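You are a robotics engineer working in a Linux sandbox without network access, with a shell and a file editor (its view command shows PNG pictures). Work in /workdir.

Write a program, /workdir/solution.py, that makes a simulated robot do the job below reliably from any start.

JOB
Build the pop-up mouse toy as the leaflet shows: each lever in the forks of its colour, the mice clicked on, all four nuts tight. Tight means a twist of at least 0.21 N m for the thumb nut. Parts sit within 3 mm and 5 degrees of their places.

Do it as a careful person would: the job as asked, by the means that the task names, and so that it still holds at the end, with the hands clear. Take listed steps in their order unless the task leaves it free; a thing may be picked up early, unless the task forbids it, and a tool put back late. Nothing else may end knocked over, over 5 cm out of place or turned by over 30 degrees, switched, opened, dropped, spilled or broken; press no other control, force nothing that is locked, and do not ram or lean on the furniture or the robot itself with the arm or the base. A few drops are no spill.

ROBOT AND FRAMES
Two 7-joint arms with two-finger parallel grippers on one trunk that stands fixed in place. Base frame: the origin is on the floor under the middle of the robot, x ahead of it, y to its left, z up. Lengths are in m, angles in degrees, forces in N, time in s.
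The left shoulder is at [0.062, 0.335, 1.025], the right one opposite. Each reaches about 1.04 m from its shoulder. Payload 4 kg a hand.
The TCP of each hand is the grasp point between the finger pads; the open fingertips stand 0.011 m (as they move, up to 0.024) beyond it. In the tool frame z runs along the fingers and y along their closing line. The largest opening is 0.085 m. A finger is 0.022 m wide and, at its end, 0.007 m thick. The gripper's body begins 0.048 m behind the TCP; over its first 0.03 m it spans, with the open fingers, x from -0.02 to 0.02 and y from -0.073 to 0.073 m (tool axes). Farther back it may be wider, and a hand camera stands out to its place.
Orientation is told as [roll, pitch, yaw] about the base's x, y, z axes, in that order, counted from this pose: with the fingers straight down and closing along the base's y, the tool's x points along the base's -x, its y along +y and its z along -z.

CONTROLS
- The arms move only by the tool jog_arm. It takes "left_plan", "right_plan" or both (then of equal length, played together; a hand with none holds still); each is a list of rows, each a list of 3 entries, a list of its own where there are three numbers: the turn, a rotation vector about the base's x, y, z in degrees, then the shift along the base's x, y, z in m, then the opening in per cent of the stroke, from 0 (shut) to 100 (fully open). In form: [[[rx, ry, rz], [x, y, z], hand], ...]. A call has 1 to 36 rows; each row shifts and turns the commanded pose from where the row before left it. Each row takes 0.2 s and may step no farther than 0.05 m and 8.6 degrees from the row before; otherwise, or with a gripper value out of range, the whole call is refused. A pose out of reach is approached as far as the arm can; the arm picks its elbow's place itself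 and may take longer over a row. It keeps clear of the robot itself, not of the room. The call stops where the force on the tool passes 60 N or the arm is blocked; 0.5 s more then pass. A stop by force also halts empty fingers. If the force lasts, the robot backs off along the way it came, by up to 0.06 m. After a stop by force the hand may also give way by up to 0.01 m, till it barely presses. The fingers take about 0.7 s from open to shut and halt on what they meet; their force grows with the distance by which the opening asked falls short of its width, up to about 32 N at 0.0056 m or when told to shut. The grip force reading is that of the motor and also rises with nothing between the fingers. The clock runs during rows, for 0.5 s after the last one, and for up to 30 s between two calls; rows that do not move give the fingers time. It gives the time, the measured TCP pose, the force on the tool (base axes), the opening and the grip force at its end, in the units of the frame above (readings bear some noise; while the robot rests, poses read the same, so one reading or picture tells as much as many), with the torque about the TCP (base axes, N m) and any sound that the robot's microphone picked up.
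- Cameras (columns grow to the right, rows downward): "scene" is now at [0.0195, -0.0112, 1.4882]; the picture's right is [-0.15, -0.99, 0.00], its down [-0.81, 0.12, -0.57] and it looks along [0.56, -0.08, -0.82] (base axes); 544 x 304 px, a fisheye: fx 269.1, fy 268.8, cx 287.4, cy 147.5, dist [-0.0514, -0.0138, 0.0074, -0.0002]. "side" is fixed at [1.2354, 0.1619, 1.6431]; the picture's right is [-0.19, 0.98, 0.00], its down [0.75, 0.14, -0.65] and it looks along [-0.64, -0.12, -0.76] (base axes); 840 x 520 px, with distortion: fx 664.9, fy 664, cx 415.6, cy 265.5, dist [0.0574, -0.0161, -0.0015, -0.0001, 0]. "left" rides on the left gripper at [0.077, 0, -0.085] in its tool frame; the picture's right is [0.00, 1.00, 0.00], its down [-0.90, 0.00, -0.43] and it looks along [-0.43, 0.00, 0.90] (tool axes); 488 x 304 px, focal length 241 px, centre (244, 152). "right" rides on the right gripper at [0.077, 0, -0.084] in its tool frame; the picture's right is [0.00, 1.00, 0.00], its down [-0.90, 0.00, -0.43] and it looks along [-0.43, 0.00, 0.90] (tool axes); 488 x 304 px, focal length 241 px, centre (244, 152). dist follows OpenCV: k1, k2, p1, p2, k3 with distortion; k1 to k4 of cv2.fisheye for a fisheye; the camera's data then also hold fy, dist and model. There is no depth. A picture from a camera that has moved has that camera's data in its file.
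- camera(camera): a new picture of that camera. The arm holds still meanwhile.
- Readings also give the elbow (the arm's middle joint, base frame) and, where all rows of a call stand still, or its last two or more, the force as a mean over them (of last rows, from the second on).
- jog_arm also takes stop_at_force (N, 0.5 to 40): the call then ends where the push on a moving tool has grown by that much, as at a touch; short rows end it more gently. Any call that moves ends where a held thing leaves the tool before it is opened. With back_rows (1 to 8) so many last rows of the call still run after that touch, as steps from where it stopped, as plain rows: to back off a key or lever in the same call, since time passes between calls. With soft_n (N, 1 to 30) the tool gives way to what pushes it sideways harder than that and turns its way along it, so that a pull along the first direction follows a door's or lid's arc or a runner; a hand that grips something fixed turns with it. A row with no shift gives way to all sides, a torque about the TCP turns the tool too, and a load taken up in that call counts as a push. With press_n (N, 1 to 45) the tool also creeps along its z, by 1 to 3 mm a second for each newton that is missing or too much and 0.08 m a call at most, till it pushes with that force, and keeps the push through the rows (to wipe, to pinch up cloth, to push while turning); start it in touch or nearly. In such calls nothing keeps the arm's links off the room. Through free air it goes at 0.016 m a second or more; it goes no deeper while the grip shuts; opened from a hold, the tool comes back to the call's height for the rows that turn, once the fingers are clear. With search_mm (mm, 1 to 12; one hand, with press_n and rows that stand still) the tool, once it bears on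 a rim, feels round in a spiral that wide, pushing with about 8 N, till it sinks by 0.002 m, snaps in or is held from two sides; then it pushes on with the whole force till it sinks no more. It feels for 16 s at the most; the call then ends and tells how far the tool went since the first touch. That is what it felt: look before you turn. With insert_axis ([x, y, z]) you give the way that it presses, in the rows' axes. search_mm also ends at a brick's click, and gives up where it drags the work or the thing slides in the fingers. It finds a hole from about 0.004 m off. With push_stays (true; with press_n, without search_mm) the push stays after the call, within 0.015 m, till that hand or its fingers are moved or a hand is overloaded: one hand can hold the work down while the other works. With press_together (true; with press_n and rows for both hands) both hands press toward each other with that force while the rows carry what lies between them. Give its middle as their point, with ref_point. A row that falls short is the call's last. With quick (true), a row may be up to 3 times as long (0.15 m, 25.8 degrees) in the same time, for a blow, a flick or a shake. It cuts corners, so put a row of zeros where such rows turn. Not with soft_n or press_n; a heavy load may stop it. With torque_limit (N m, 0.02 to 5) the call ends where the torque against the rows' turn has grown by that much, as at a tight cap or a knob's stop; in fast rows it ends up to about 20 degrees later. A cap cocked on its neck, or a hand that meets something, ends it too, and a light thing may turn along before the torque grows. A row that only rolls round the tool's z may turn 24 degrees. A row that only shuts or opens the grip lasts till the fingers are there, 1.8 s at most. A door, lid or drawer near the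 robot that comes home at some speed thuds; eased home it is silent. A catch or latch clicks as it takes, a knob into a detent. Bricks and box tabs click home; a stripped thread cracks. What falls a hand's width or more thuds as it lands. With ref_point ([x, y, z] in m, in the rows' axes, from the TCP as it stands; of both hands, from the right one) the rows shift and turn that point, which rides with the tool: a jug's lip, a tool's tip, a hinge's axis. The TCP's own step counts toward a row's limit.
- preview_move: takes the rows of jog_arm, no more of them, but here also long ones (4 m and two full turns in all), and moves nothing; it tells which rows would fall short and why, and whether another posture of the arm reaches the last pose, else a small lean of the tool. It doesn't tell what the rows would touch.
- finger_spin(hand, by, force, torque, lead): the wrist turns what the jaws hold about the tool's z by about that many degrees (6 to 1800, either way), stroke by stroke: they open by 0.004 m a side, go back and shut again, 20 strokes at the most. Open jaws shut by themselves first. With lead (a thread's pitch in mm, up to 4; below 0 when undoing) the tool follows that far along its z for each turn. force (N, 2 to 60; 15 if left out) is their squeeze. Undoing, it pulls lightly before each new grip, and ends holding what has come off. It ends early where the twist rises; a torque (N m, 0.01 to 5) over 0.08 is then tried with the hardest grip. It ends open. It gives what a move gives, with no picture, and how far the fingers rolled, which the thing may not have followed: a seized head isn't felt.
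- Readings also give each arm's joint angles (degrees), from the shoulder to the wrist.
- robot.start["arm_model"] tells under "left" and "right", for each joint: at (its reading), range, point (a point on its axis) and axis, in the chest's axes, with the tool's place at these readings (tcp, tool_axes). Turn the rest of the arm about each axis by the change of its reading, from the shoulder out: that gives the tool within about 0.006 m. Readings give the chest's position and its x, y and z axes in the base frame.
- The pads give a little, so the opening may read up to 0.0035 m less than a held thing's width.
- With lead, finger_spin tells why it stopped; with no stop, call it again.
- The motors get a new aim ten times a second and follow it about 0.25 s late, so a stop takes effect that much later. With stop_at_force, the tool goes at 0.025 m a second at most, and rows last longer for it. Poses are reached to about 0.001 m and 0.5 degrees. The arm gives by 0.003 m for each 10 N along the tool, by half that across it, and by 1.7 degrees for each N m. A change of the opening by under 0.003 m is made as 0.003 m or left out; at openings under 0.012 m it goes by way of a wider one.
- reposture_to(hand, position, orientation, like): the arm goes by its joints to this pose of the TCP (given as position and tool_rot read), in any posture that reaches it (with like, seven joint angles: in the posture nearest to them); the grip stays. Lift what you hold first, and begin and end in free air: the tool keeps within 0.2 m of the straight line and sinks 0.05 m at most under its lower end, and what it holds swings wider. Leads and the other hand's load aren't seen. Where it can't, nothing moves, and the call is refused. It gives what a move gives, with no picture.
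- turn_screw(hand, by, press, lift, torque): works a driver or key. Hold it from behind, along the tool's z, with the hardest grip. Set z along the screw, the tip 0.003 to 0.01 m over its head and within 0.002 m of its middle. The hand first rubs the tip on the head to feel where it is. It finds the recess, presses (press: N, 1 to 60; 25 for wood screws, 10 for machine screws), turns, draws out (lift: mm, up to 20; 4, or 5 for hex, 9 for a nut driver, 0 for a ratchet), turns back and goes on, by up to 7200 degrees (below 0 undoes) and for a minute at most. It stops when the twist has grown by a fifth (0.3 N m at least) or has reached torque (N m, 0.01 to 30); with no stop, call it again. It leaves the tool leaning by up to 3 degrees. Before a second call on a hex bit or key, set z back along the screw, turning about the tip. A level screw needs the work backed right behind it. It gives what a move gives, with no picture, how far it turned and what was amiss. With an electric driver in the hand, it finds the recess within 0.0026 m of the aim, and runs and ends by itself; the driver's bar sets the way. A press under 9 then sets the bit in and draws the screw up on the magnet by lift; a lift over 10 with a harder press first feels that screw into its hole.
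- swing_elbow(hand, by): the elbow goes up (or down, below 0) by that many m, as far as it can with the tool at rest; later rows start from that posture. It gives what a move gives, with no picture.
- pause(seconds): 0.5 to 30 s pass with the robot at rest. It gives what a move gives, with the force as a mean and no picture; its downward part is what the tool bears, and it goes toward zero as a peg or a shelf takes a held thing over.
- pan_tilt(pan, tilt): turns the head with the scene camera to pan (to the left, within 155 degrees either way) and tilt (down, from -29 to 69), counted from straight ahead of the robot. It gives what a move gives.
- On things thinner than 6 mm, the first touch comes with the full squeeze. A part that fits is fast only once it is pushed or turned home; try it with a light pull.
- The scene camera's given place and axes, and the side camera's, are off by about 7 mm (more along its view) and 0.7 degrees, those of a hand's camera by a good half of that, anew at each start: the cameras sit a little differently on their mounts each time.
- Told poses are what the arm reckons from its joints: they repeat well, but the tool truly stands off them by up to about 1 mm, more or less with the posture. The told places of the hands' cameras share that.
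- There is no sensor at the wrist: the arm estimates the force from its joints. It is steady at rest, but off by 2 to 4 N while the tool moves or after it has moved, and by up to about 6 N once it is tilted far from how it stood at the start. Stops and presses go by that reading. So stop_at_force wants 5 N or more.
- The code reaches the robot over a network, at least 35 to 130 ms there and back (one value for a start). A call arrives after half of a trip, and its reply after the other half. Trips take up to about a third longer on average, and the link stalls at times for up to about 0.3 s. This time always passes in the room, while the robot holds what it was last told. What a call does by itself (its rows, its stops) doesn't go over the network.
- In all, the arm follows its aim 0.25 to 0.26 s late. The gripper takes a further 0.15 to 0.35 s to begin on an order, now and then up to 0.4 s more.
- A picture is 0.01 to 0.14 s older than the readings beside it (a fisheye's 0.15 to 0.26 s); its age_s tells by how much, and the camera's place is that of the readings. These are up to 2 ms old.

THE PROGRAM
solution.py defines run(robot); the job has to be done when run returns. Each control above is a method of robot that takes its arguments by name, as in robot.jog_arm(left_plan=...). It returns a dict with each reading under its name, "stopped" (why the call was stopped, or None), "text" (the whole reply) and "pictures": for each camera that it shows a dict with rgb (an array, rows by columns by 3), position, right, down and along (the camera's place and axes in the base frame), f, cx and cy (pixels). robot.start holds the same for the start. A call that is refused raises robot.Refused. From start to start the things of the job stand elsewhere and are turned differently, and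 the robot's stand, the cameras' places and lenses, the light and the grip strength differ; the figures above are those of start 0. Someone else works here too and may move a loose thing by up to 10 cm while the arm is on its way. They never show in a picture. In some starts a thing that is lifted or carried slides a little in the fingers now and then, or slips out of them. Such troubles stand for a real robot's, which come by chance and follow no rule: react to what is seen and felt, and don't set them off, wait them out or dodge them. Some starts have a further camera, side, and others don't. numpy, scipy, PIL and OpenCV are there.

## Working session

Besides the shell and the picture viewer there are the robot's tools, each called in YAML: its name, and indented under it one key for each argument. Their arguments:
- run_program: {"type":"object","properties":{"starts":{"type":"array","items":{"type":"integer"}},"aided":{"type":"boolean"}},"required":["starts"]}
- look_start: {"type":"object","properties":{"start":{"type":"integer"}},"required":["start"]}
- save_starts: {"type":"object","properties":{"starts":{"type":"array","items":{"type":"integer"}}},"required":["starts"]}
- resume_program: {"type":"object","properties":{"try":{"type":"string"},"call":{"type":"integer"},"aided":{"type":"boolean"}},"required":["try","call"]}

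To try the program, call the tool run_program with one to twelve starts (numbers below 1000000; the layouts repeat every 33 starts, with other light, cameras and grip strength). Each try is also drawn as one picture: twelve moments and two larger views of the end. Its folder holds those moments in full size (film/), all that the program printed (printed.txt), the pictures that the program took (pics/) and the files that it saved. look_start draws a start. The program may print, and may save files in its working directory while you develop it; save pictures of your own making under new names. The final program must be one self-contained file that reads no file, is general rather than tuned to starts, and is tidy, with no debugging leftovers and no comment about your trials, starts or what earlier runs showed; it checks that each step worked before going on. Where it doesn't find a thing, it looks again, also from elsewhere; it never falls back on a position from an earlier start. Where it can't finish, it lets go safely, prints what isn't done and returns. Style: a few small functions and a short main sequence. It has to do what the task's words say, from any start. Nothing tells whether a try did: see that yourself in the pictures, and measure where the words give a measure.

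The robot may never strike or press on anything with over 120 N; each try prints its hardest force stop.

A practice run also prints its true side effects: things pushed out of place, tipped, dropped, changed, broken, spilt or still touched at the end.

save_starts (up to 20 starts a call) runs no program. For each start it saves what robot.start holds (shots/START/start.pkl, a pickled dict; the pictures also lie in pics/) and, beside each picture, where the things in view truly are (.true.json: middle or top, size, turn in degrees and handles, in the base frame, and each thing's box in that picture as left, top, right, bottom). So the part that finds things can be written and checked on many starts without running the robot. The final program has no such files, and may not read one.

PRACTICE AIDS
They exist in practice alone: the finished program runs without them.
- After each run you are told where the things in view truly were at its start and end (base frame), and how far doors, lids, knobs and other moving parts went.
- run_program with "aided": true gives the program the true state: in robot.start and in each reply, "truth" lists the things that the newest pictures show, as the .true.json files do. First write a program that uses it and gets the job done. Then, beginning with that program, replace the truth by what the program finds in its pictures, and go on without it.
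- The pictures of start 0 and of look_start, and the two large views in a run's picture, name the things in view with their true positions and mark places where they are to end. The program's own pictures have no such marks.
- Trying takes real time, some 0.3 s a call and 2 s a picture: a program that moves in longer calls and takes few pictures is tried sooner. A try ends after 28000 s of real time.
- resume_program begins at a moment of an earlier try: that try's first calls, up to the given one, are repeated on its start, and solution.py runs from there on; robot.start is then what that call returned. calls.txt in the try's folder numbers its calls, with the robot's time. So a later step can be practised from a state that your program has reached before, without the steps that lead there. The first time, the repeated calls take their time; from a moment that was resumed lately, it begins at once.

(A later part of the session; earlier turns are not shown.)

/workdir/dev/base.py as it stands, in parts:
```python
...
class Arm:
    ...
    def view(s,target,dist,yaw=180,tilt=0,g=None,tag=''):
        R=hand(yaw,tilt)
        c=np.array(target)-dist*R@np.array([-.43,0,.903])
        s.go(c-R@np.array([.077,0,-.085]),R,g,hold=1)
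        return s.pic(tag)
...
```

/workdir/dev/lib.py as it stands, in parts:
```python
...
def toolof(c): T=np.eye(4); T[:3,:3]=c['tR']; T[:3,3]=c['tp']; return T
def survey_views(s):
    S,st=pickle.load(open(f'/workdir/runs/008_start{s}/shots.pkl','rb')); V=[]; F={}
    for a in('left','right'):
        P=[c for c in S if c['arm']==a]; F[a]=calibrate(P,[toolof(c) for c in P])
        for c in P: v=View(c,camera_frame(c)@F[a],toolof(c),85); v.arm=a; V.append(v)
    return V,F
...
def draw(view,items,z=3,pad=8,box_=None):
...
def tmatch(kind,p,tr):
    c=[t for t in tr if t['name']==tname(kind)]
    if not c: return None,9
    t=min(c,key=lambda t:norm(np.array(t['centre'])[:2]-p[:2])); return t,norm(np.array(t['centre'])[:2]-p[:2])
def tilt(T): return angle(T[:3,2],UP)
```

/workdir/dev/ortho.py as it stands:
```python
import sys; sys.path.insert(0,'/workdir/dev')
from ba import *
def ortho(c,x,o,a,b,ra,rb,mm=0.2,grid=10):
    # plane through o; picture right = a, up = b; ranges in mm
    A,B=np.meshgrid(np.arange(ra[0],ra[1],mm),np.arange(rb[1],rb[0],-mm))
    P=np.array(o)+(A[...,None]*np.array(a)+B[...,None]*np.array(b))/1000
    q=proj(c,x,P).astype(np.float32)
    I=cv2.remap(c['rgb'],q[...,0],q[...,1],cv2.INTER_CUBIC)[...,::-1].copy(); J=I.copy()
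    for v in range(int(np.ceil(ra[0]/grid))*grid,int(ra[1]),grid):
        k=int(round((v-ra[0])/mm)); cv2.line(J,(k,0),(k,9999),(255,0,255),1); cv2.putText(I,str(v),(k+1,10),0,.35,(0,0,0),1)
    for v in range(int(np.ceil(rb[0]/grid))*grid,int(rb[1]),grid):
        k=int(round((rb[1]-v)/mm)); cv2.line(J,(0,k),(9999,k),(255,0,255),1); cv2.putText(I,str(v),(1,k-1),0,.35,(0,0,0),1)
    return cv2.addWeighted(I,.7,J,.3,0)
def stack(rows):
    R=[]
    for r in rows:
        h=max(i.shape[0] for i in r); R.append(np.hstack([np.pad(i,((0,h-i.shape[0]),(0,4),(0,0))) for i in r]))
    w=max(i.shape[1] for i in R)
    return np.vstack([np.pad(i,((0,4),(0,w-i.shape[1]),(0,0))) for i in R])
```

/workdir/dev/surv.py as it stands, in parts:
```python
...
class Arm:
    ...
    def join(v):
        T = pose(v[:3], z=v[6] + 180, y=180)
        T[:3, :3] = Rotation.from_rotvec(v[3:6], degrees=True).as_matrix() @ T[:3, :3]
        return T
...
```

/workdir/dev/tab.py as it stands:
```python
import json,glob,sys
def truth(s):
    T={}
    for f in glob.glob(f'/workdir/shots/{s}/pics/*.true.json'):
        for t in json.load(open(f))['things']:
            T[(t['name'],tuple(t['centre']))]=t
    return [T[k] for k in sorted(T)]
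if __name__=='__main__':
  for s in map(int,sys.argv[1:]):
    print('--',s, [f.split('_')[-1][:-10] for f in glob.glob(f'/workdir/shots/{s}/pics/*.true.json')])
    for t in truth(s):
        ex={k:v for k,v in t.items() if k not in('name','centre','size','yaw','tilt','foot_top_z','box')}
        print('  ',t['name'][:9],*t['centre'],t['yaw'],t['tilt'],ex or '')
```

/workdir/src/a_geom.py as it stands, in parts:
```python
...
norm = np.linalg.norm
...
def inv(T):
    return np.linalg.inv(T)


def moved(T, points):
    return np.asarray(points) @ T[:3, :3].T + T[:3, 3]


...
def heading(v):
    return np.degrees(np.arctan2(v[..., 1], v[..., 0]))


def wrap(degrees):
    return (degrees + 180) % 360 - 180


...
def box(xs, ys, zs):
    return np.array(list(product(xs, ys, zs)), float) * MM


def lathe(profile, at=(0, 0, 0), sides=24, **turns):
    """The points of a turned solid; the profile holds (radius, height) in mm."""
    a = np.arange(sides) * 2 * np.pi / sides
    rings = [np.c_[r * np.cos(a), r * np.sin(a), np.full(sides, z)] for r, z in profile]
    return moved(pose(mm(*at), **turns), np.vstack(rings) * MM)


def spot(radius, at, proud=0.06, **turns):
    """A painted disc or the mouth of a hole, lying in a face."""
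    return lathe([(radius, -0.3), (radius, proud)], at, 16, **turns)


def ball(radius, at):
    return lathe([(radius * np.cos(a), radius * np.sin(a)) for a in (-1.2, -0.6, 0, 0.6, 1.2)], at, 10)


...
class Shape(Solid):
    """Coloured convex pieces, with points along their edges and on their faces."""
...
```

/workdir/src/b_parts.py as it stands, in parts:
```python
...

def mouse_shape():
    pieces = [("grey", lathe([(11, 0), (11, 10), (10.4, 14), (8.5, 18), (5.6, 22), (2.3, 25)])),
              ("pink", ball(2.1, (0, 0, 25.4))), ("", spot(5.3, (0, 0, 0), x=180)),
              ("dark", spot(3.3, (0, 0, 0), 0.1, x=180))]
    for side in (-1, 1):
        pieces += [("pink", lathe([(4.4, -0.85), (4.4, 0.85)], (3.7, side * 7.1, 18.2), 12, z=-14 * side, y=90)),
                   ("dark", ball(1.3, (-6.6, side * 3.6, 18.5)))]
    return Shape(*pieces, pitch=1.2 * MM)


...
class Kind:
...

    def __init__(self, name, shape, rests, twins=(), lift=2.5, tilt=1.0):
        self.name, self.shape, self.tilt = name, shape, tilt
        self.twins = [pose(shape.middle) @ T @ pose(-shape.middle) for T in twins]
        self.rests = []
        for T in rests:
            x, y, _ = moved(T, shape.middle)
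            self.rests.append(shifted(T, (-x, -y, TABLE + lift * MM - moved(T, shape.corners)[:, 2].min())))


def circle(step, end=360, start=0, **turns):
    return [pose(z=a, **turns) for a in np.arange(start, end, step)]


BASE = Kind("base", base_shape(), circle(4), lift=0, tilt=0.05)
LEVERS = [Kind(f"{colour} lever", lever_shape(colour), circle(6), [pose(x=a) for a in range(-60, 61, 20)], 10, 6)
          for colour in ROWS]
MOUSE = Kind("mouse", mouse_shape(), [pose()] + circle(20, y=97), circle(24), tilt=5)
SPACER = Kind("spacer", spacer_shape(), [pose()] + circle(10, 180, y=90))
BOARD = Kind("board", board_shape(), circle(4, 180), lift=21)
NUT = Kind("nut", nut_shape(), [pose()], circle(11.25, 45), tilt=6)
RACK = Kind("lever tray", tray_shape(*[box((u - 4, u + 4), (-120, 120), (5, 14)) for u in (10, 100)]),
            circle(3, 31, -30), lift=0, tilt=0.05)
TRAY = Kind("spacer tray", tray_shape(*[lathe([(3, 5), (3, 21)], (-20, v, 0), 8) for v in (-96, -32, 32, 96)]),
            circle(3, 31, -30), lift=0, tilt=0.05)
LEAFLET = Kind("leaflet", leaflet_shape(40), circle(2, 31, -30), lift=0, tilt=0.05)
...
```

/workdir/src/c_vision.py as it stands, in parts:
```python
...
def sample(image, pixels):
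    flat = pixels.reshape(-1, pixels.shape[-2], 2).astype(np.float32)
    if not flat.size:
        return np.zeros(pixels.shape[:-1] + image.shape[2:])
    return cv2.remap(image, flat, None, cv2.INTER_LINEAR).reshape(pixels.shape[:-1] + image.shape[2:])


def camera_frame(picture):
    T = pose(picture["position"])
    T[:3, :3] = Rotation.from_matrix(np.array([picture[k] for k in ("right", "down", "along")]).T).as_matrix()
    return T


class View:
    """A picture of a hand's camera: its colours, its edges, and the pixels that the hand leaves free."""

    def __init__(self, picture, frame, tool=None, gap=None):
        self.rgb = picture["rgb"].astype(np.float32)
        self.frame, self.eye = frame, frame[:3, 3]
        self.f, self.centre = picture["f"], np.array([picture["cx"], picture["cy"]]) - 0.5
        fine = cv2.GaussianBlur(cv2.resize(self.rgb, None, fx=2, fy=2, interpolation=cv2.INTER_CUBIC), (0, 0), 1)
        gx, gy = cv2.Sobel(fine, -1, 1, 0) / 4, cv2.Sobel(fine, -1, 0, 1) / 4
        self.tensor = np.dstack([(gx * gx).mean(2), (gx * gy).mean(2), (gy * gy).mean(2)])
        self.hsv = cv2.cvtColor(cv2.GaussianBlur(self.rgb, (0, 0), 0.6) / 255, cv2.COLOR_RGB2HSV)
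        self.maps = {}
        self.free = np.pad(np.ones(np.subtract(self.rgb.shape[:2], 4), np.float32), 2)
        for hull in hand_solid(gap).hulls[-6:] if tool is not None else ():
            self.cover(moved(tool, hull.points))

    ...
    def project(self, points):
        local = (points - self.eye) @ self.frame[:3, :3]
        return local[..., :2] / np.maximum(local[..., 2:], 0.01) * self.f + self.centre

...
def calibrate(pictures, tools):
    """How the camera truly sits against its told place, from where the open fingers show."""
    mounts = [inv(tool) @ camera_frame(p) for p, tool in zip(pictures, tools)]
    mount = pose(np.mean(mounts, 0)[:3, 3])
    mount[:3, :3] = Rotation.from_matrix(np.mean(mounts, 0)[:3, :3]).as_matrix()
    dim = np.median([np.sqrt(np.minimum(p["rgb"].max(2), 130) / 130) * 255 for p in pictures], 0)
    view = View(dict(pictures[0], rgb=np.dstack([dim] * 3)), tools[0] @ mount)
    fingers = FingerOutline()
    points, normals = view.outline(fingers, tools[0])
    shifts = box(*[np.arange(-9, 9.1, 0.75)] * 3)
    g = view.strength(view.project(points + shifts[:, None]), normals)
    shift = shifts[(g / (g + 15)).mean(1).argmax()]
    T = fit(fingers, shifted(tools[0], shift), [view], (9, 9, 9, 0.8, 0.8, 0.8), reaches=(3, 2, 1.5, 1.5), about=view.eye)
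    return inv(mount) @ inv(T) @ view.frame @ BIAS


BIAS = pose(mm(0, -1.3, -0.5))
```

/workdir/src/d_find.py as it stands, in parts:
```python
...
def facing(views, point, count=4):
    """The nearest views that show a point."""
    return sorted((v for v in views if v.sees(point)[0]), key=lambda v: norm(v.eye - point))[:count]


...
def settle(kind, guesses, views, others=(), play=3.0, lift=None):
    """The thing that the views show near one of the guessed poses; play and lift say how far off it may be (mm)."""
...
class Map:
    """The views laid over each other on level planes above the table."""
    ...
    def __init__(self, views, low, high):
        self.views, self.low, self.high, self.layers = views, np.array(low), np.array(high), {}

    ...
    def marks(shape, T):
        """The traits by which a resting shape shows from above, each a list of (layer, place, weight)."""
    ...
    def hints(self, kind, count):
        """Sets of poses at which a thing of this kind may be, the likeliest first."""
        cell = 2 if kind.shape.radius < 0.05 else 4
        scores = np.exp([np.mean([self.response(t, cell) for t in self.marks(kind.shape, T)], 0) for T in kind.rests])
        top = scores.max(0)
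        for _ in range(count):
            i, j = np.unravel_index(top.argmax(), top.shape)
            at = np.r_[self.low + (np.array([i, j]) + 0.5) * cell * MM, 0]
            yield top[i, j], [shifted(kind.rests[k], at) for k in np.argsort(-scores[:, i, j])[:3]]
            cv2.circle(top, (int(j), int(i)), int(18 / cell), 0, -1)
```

View /tmp/a.png

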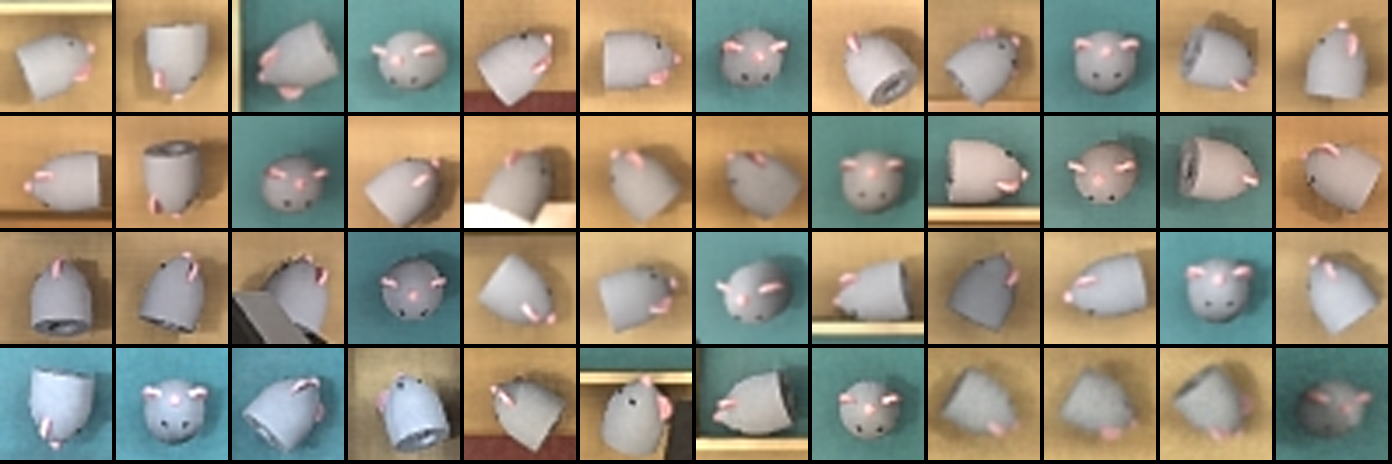

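```bash
cd /workdir && python - <<'EOF'
p='/workdir/src/c_vision.py'; s=open(p).read()
s=s.replace('''    def __init__(self, picture, frame, tool=None, gap=None):
        self.rgb = picture["rgb"].astype(np.float32)
        self.frame, self.eye = frame, frame[:3, 3]
''','''    def __init__(self, picture, frame, gains=(1, 1, 1), tool=None, gap=None):
        self.rgb = picture["rgb"].astype(np.float32)
        self.frame, self.eye = frame, frame[:3, 3]
''')
s=s.replace('''        self.hsv = cv2.cvtColor(cv2.GaussianBlur(self.rgb, (0, 0), 0.6) / 255, cv2.COLOR_RGB2HSV)
''','''        balanced = np.minimum(cv2.GaussianBlur(self.rgb, (0, 0), 0.6) * gains / 255, min(gains))
        self.hsv = cv2.cvtColor(balanced.astype(np.float32), cv2.COLOR_RGB2HSV)
''')
s=s.replace('''    """How the camera truly sits against its told place, from where the open fingers show."""''','''    """How the camera truly sits against its told place, and its white balance, both from the open fingers."""''')
s=s.replace('''    return inv(mount) @ inv(T) @ view.frame @ BIAS
''','''    flanks = view.project(moved(T, box([11], (-45.5, 45.5), range(-22, 0, 2))))
    grey = np.median([sample(p["rgb"].astype(np.float32), flanks) for p in pictures], (0, 1))
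    return inv(mount) @ inv(T) @ view.frame @ BIAS, np.array([1.04, 1.01, 0.95]) * grey.mean() / grey
''')
open(p,'w').write(s)
p='/workdir/src/b_parts.py'; s=open(p).read()
s=s.replace('''def mouse_shape():
    pieces = [("grey", lathe([(11, 0), (11, 10), (10.4, 14), (8.5, 18), (5.6, 22), (2.3, 25)])),
              ("pink", ball(2.1, (0, 0, 25.4))), ("", spot(5.3, (0, 0, 0), x=180)),
              ("dark", spot(3.3, (0, 0, 0), 0.1, x=180))]
''','''MOUSE_BODY = ("grey", lathe([(11, 0), (11, 10), (10.4, 14), (8.5, 18), (5.6, 22), (2.3, 25)]))


def mouse_shape():
    pieces = [MOUSE_BODY, ("pink", ball(2.1, (0, 0, 25.4))), ("", spot(5.3, (0, 0, 0), x=180))]
''')
s=s.replace('''lift=2.5, tilt=1.0):
        self.name, self.shape, self.tilt = name, shape, tilt''','''lift=2.5, tilt=1.0, sketch=None):
        self.name, self.shape, self.sketch, self.tilt = name, shape, sketch or shape, tilt''')
s=s.replace("circle(24), tilt=5)","circle(24), tilt=5, sketch=Shape(MOUSE_BODY))")
open(p,'w').write(s)
p='/workdir/src/d_find.py'; s=open(p).read()
s=s.replace("self.marks(kind.shape, T)","self.marks(kind.sketch, T)")
open(p,'w').write(s)
p='/workdir/dev/lib.py'; s=open(p).read()
s=s.replace("View(c,camera_frame(c)@F[a],toolof(c),85)","View(c,camera_frame(c)@F[a][0],F[a][1],toolof(c),85)")
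open(p,'w').write(s)
EOF
cat > dev/q4.py <<'EOF'
from lib import *
for s in map(int,sys.argv[1:]):
    V,F=survey_views(s); tr=truth(s%33); M=Map(V,(.34,-.7),(1.02,.7)); print('==',s)
    for kind in [RACK,TRAY,LEAFLET,BASE,BOARD,*LEVERS,NUT,MOUSE,SPACER]:
        t0=time.time(); n={NUT:6,MOUSE:6,SPACER:6}.get(kind,2); o=[]
        for sc,Ts in M.hints(kind,n):
            vs=facing(V,moved(Ts[0],kind.shape.middle)); 
            th=settle(kind,Ts,vs); p=th.middle
            t,d=tmatch(kind,p,tr); o.append(f"{sc:.2f}>{th.score:.2f}"+(f"*{d*1000:.0f}" if d<.025 else f"@{p[0]:.2f},{p[1]:.2f}"))
        print(kind.name,' '.join(o),f'{time.time()-t0:.0f}s')
EOF
cd dev; export OMP_NUM_THREADS=1 OPENBLAS_NUM_THREADS=1; (python q4.py 100 131 > /tmp/o1 &  python q4.py 128 125 > /tmp/o2; wait); cat /tmp/o1 /tmp/o2
```

```text
== 100
lever tray 0.61>0.77@0.71,0.36 0.43>0.52@0.71,-0.25 3s
spacer tray 0.57>0.67@0.71,0.36 0.47>0.63@0.71,-0.25 2s
leaflet 0.18>0.57@0.94,0.08 0.18>0.52@0.94,0.11 3s
base 0.36>0.59*4 0.27>0.51*3 12s
board 0.51>0.78*2 0.31>0.56@0.79,-0.20 3s
red lever 0.47>0.76*0 0.30>0.39@0.71,0.28 5s
green lever 0.37>0.74*1 0.33>0.42@0.80,0.49 5s
blue lever 0.48>0.78*1 0.38>0.47@0.69,0.21 4s
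white lever 0.32>0.71*1 0.30>0.46@0.70,0.07 4s
nut 0.44>0.61*2 0.40>0.59*1 0.39>0.58@0.65,-0.29 0.36>0.56@0.67,-0.16 0.31>0.36@0.68,0.49 0.31>0.39@0.81,0.25 4s
mouse 0.43>0.58*1 0.39>0.60*1 0.37>0.59*2 0.36>0.71*1 0.36>0.43@0.62,-0.02 0.35>0.42@0.67,-0.15 7s
spacer 0.53>0.66*1 0.51>0.70*3 0.46>0.70*2 0.36>0.38@0.92,-0.11 0.34>0.41@0.81,0.37 0.34>0.40@0.93,-0.04 3s
== 131
lever tray 0.62>0.74@0.71,0.37 0.50>0.57@0.71,-0.25 3s
spacer tray 0.60>0.64@0.71,0.37 0.52>0.70@0.71,-0.25 3s
leaflet 0.16>0.67@0.96,0.06 0.16>0.58@0.95,0.04 3s
base 0.39>0.69*1 0.29>0.45*22 9s
board 0.56>0.88*1 0.34>0.62@0.79,-0.29 2s
red lever 0.46>0.74*0 0.31>0.65@0.75,0.40 4s
green lever 0.41>0.70*1 0.34>0.55*6 3s
blue lever 0.46>0.72*0 0.36>0.43@0.69,0.21 3s
white lever 0.35>0.71*0 0.29>0.40@0.71,-0.01 3s
nut 0.49>0.71@0.62,-0.24 0.44>0.74*1 0.42>0.70*0 0.41>0.72@0.56,-0.01 0.36>0.43@0.81,0.25 0.29>0.35@0.81,0.49 3s
mouse 0.40>0.55*0 0.39>0.46*5 0.38>0.57*1 0.38>0.62*1 0.34>0.43@0.56,-0.01 0.34>0.41@0.60,-0.29 7s
spacer 0.67>0.78*1 0.65>0.74*1 0.62>0.76*0 0.44>0.68*1 0.35>0.58@0.66,-0.02 0.33>0.46@0.81,0.37 2s
== 128
lever tray 0.60>0.76@0.61,0.26 0.51>0.60@0.61,-0.35 3s
spacer tray 0.56>0.67@0.61,0.26 0.52>0.72@0.61,-0.35 3s
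leaflet 0.20>0.59@0.84,-0.02 0.20>0.56@0.84,0.01 3s
base 0.40>0.75*2 0.29>0.48*23 9s
board 0.60>0.93*2 0.35>0.68@0.68,-0.39 3s
red lever 0.46>0.75*1 0.29>0.64@0.65,0.30 3s
green lever 0.36>0.76*1 0.33>0.65*6 3s
blue lever 0.31>0.74*1 0.29>0.40@0.59,0.07 4s
white lever 0.32>0.70*1 0.29>0.42@0.66,0.04 3s
nut 0.44>0.67@0.56,-0.43 0.42>0.70@0.47,-0.09 0.38>0.72*2 0.36>0.70*1 0.30>0.70*1 0.29>0.37@0.88,-0.13 3s
mouse 0.45>0.60*0 0.41>0.49*8 0.40>0.49@0.56,-0.43 0.40>0.49@0.53,-0.06 0.38>0.50@0.47,-0.18 0.38>0.64*1 9s
spacer 0.62>0.79*2 0.60>0.76*2 0.58>0.79*2 0.44>0.75*2 0.39>0.49@0.86,-0.15 0.39>0.43@0.86,-0.22 3s
== 125
lever tray 0.65>0.77@0.61,0.26 0.53>0.61@0.61,-0.34 2s
spacer tray 0.58>0.69@0.61,0.27 0.53>0.72@0.61,-0.34 2s
leaflet 0.20>0.60@0.84,-0.01 0.19>0.51@0.84,0.03 3s
base 0.46>0.72*1 0.33>0.48*22 11s
board 0.58>0.94*1 0.36>0.68@0.68,-0.39 3s
red lever 0.45>0.76*1 0.32>0.41@0.62,0.18 3s
green lever 0.33>0.71*2 0.31>0.56*7 4s
blue lever 0.45>0.77*1 0.39>0.76*1 4s
white lever 0.33>0.71*1 0.28>0.42@0.60,-0.05 4s
nut 0.47>0.69*0 0.47>0.71@0.45,-0.32 0.41>0.66@0.54,-0.11 0.38>0.64*1 0.31>0.40@0.65,0.15 0.30>0.37@0.87,-0.18 3s
mouse 0.44>0.58*1 0.41>0.62*2 0.40>0.50@0.54,-0.11 0.40>0.48@0.47,-0.11 0.38>0.44*4 0.38>0.48@0.45,-0.32 7s
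spacer 0.62>0.81*1 0.62>0.81*1 0.61>0.79*0 0.47>0.79*2 0.41>0.50@0.87,-0.14 0.40>0.38@0.87,-0.21 2s
```

```bash
cd /workdir/dev && cat > q6.py <<'EOF'
from lib import *
rows=[]
for s in map(int,sys.argv[2:]):
    V,F=survey_views(s); tr=truth(s%33); M=Map(V[:],(.34,-.7),(1.02,.7)); row=[]; o=[]
    H=list(M.hints(MOUSE,14))
    for t in tr:
        if t['name']!='mouse head': continue
        c=np.array(t['centre']); d=[norm(moved(Ts[0],MOUSE.shape.middle)[:2]-c[:2]) for _,Ts in H]; k=int(np.argmin(d)); Ts=H[k][1]
        vs=facing(V,c); th=settle(MOUSE,Ts,vs); T=th.pose
        o.append(f"#{k} {d[k]*1000:.0f}mm {th.score:.2f} d{((th.middle-c)*1000).round()} tilt{tilt(T):.0f}/{t['tilt']} yaw{wrap(heading(-T[:3,1])-t['yaw']):.0f}")
        for v in vs[:2]:
            q=v.project(c).astype(int); b=[max(q[0]-17,0),max(q[1]-17,0)]; row.append(draw(v,[(MOUSE.shape,T)],5,box_=b+[b[0]+34,b[1]+34]))
    print(s,' | '.join(o)); rows.append(row)
cv2.imwrite(sys.argv[1],stack(rows))
EOF
export OMP_NUM_THREADS=1 OPENBLAS_NUM_THREADS=1; (python q6.py /tmp/a.png 100 131 110 119 122 > /tmp/o1 &  python q6.py /tmp/b.png 128 125 101 104 129 > /tmp/o2; wait); cat /tmp/o1 /tmp/o2
```

```text
100 #1 4mm 0.60 d[-1. -0.  0.] tilt100/103 yaw-18 | #2 4mm 0.59 d[-2. -0. -0.] tilt88/90 yaw-24 | #3 1mm 0.71 d[-1. -0. -0.] tilt100/103 yaw-3 | #0 1mm 0.58 d[-1.  0.  1.] tilt2/0 yaw-1
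131 #3 4mm 0.62 d[ 0.  1. -2.] tilt92/90 yaw-77 | #2 3mm 0.57 d[-1. -0. -1.] tilt99/103 yaw145 | #1 4mm 0.46 d[4. 3. 2.] tilt107/106 yaw147 | #0 1mm 0.55 d[-0.  0.  1.] tilt2/0 yaw2
110 #5 4mm 0.57 d[-1.  1.  1.] tilt103/103 yaw-15 | #3 4mm 0.56 d[-0.  1.  2.] tilt89/90 yaw-104 | #4 2mm 0.57 d[-0.  2.  2.] tilt88/90 yaw98 | #0 1mm 0.56 d[-1. -0.  1.] tilt2/0 yaw-1
119 #6 3mm 0.63 d[ 1. -0.  1.] tilt98/103 yaw145 | #0 1mm 0.58 d[1. 1. 2.] tilt1/0 yaw-1 | #4 2mm 0.62 d[ 1. -1. -0.] tilt100/103 yaw56 | #5 0mm 0.63 d[2. 1. 2.] tilt87/90 yaw45
122 #1 4mm 0.65 d[-0. -1. -0.] tilt102/103 yaw7 | #3 4mm 0.60 d[ 1. -2. -0.] tilt90/90 yaw145 | #2 5mm 0.57 d[1. 0. 2.] tilt102/103 yaw-34 | #0 2mm 0.60 d[ 0. -2.  3.] tilt0/0 yaw-1
128 #5 2mm 0.64 d[-1. -0. -1.] tilt99/103 yaw13 | #0 1mm 0.60 d[-0. -0.  1.] tilt0/0 yaw-0 | #7 6mm 0.50 d[-3.  4.  2.] tilt113/103 yaw110 | #1 4mm 0.49 d[-5. -6. -4.] tilt104/103 yaw-105
125 #6 2mm 0.58 d[ 2. -0. -1.] tilt90/90 yaw-104 | #4 5mm 0.44 d[ 3. -3.  8.] tilt10/90 yaw-173 | #0 1mm 0.58 d[ 1. -0.  2.] tilt0/0 yaw1 | #1 2mm 0.62 d[ 2. -0.  0.] tilt100/103 yaw-3
101 #6 4mm 0.63 d[-1.  0. -3.] tilt90/90 yaw-163 | #3 3mm 0.61 d[ 0. -2. -1.] tilt101/103 yaw-9 | #0 1mm 0.57 d[-0. -0.  0.] tilt6/0 yaw-1 | #4 6mm 0.63 d[-1.  2. -2.] tilt97/103 yaw17
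104 #2 3mm 0.59 d[-1. -2. -1.] tilt99/103 yaw0 | #0 1mm 0.58 d[-1. -1.  0.] tilt1/0 yaw-1 | #1 3mm 0.58 d[-2. -1. -2.] tilt100/103 yaw2 | #4 4mm 0.59 d[ 0. -1. -0.] tilt87/90 yaw174
129 #1 1mm 0.63 d[-1.  1. -2.] tilt100/103 yaw3 | #3 5mm 0.63 d[-0.  1. -0.] tilt75/69 yaw15 | #6 1mm 0.70 d[-1.  2. -1.] tilt87/90 yaw-108 | #0 2mm 0.60 d[0. 1. 1.] tilt1/0 yaw1
```

View /tmp/a.png

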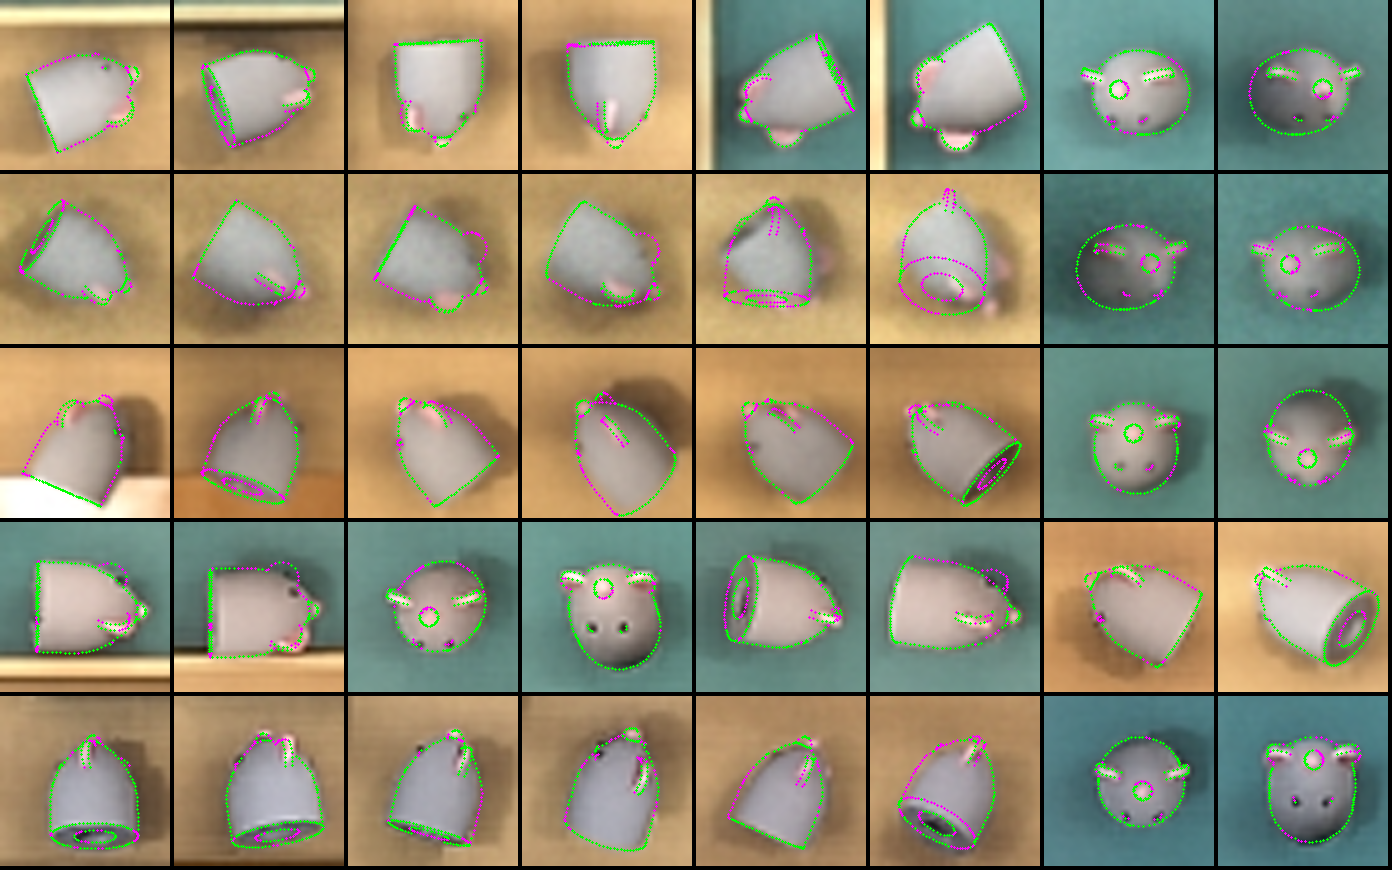

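```bash
cd /workdir && python - <<'EOF'
import pickle,numpy as np
st=pickle.load(open('shots/0/start.pkl','rb'))
for k,v in st['arm_model']['left'].items(): print(k,v)
import sys; sys.path.insert(0,'dev')
from tab import truth
for s in range(33):
    tr=truth(s); b=[t for t in tr if t['name']=='toy base'][0]; bo=[t for t in tr if t['name']=='cheese board'][0]
    print(s,b['centre'][:2],b['yaw']+90,'tray',round(bo['centre'][0]-.075,3),round(bo['centre'][1]+.305,3),'lev',[t['tilt'] for t in tr if 'lever' in t['name'] and t['yaw']!=-90],'far',[(t['name'][:3],*t['centre'][:2]) for t in tr if t['centre'][0]>.82])
EOF
```

```text
at [27.01, 27.03, 45.34, 87.5, -19.68, 73.67, -159.25]
range [[-175.0, 175.0], [-126.0, 126.0], [-175.0, 175.0], [2.0, 145.0], [-175.0, 175.0], [-117.0, 117.0], [-175.0, 175.0]]
point [[0.06, 0.33, -0.1284], [0.0624, 0.3348, 0.0], [0.1505, 0.297, 0.1874], [0.2373, 0.2478, 0.3727], [0.4259, 0.3128, 0.3122], [0.5211, 0.3487, 0.2825], [0.5213, 0.3485, 0.1151]]
axis [[0.0, 0.0, -1.0], [0.4542, 0.8909, 0.0], [0.4049, -0.2064, 0.8908], [-0.2451, 0.914, 0.3232], [0.8977, 0.3399, -0.2804], [-0.3541, 0.9352, -0.0001], [0.0009, 0.0002, -1.0]]
slides [False, False, False, False, False, False, False]
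tcp [0.5214, 0.3486, -0.027]
tool_axes [[-1.0, 0.0002, -0.0009], [0.0002, 1.0, 0.0002], [0.0009, 0.0002, -1.0]]
0 [0.7, 0.004] 3.0 tray 0.66 0.01 lev [10] far []
1 [0.759, 0.074] -9.0 tray 0.71 0.06 lev [12] far []
2 [0.57, 0.102] -3.0 tray 0.56 0.11 lev [5] far []
3 [0.597, -0.049] 1.0 tray 0.56 -0.04 lev [0] far []
4 [0.611, 0.067] -10.0 tray 0.56 0.06 lev [1] far []
5 [0.631, -0.044] 0.0 tray 0.61 -0.04 lev [8] far []
6 [0.73, 0.003] -10.0 tray 0.71 0.01 lev [2, 6] far []
7 [0.682, 0.021] -16.0 tray 0.66 0.01 lev [11] far []
8 [0.744, 0.109] -1.0 tray 0.71 0.11 lev [6] far [('woo', 0.897, 0.068)]
9 [0.752, 0.077] 2.0 tray 0.712 0.055 lev [0, 8, 0, 0] far []
10 [0.606, -0.094] 0.0 tray 0.56 -0.09 lev [0, 9] far []
11 [0.64, -0.049] -19.0 tray 0.61 -0.04 lev [17, 8] far []
12 [0.703, -0.033] -2.0 tray 0.662 -0.048 lev [0] far []
13 [0.639, -0.075] -6.0 tray 0.61 -0.09 lev [8] far []
14 [0.62, 0.004] 11.0 tray 0.61 0.01 lev [4] far []
15 [0.704, 0.108] 1.0 tray 0.66 0.11 lev [12, 9] far []
16 [0.686, -0.07] -1.0 tray 0.66 -0.09 lev [9] far []
17 [0.585, -0.041] -1.0 tray 0.56 -0.04 lev [8] far []
18 [0.65, -0.09] 0.0 tray 0.61 -0.09 lev [7] far []
19 [0.606, -0.024] 17.0 tray 0.56 -0.04 lev [0] far []
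20 [0.7, 0.01] 0.0 tray 0.66 0.01 lev [15] far [('mou', 0.823, 0.059)]
21 [0.58, 0.068] 3.0 tray 0.56 0.06 lev [6] far []
22 [0.7, 0.11] 0.0 tray 0.66 0.11 lev [4, 10] far []
23 [0.704, -0.019] 3.0 tray 0.66 -0.04 lev [8] far [('thu', 0.928, -0.269)]
24 [0.671, 0.05] -4.0 tray 0.655 0.056 lev [6, 7] far []
25 [0.65, 0.01] 0.0 tray 0.61 0.01 lev [0, 0, 0, 0] far []
26 [0.655, -0.033] 4.0 tray 0.61 -0.04 lev [17, 34] far []
27 [0.705, -0.029] -6.0 tray 0.66 -0.04 lev [10] far [('mou', 0.843, 0.077)]
28 [0.667, 0.019] 11.0 tray 0.66 0.01 lev [6] far []
29 [0.65, -0.04] 0.0 tray 0.61 -0.04 lev [57, 0] far []
30 [0.75, -0.04] 0.0 tray 0.7 -0.035 lev [6] far []
31 [0.752, 0.065] -2.0 tray 0.71 0.06 lev [10] far [('woo', 0.871, -0.06)]
32 [0.729, 0.072] -14.0 tray 0.714 0.059 lev [9] far [('woo', 0.879, 0.004)]
```

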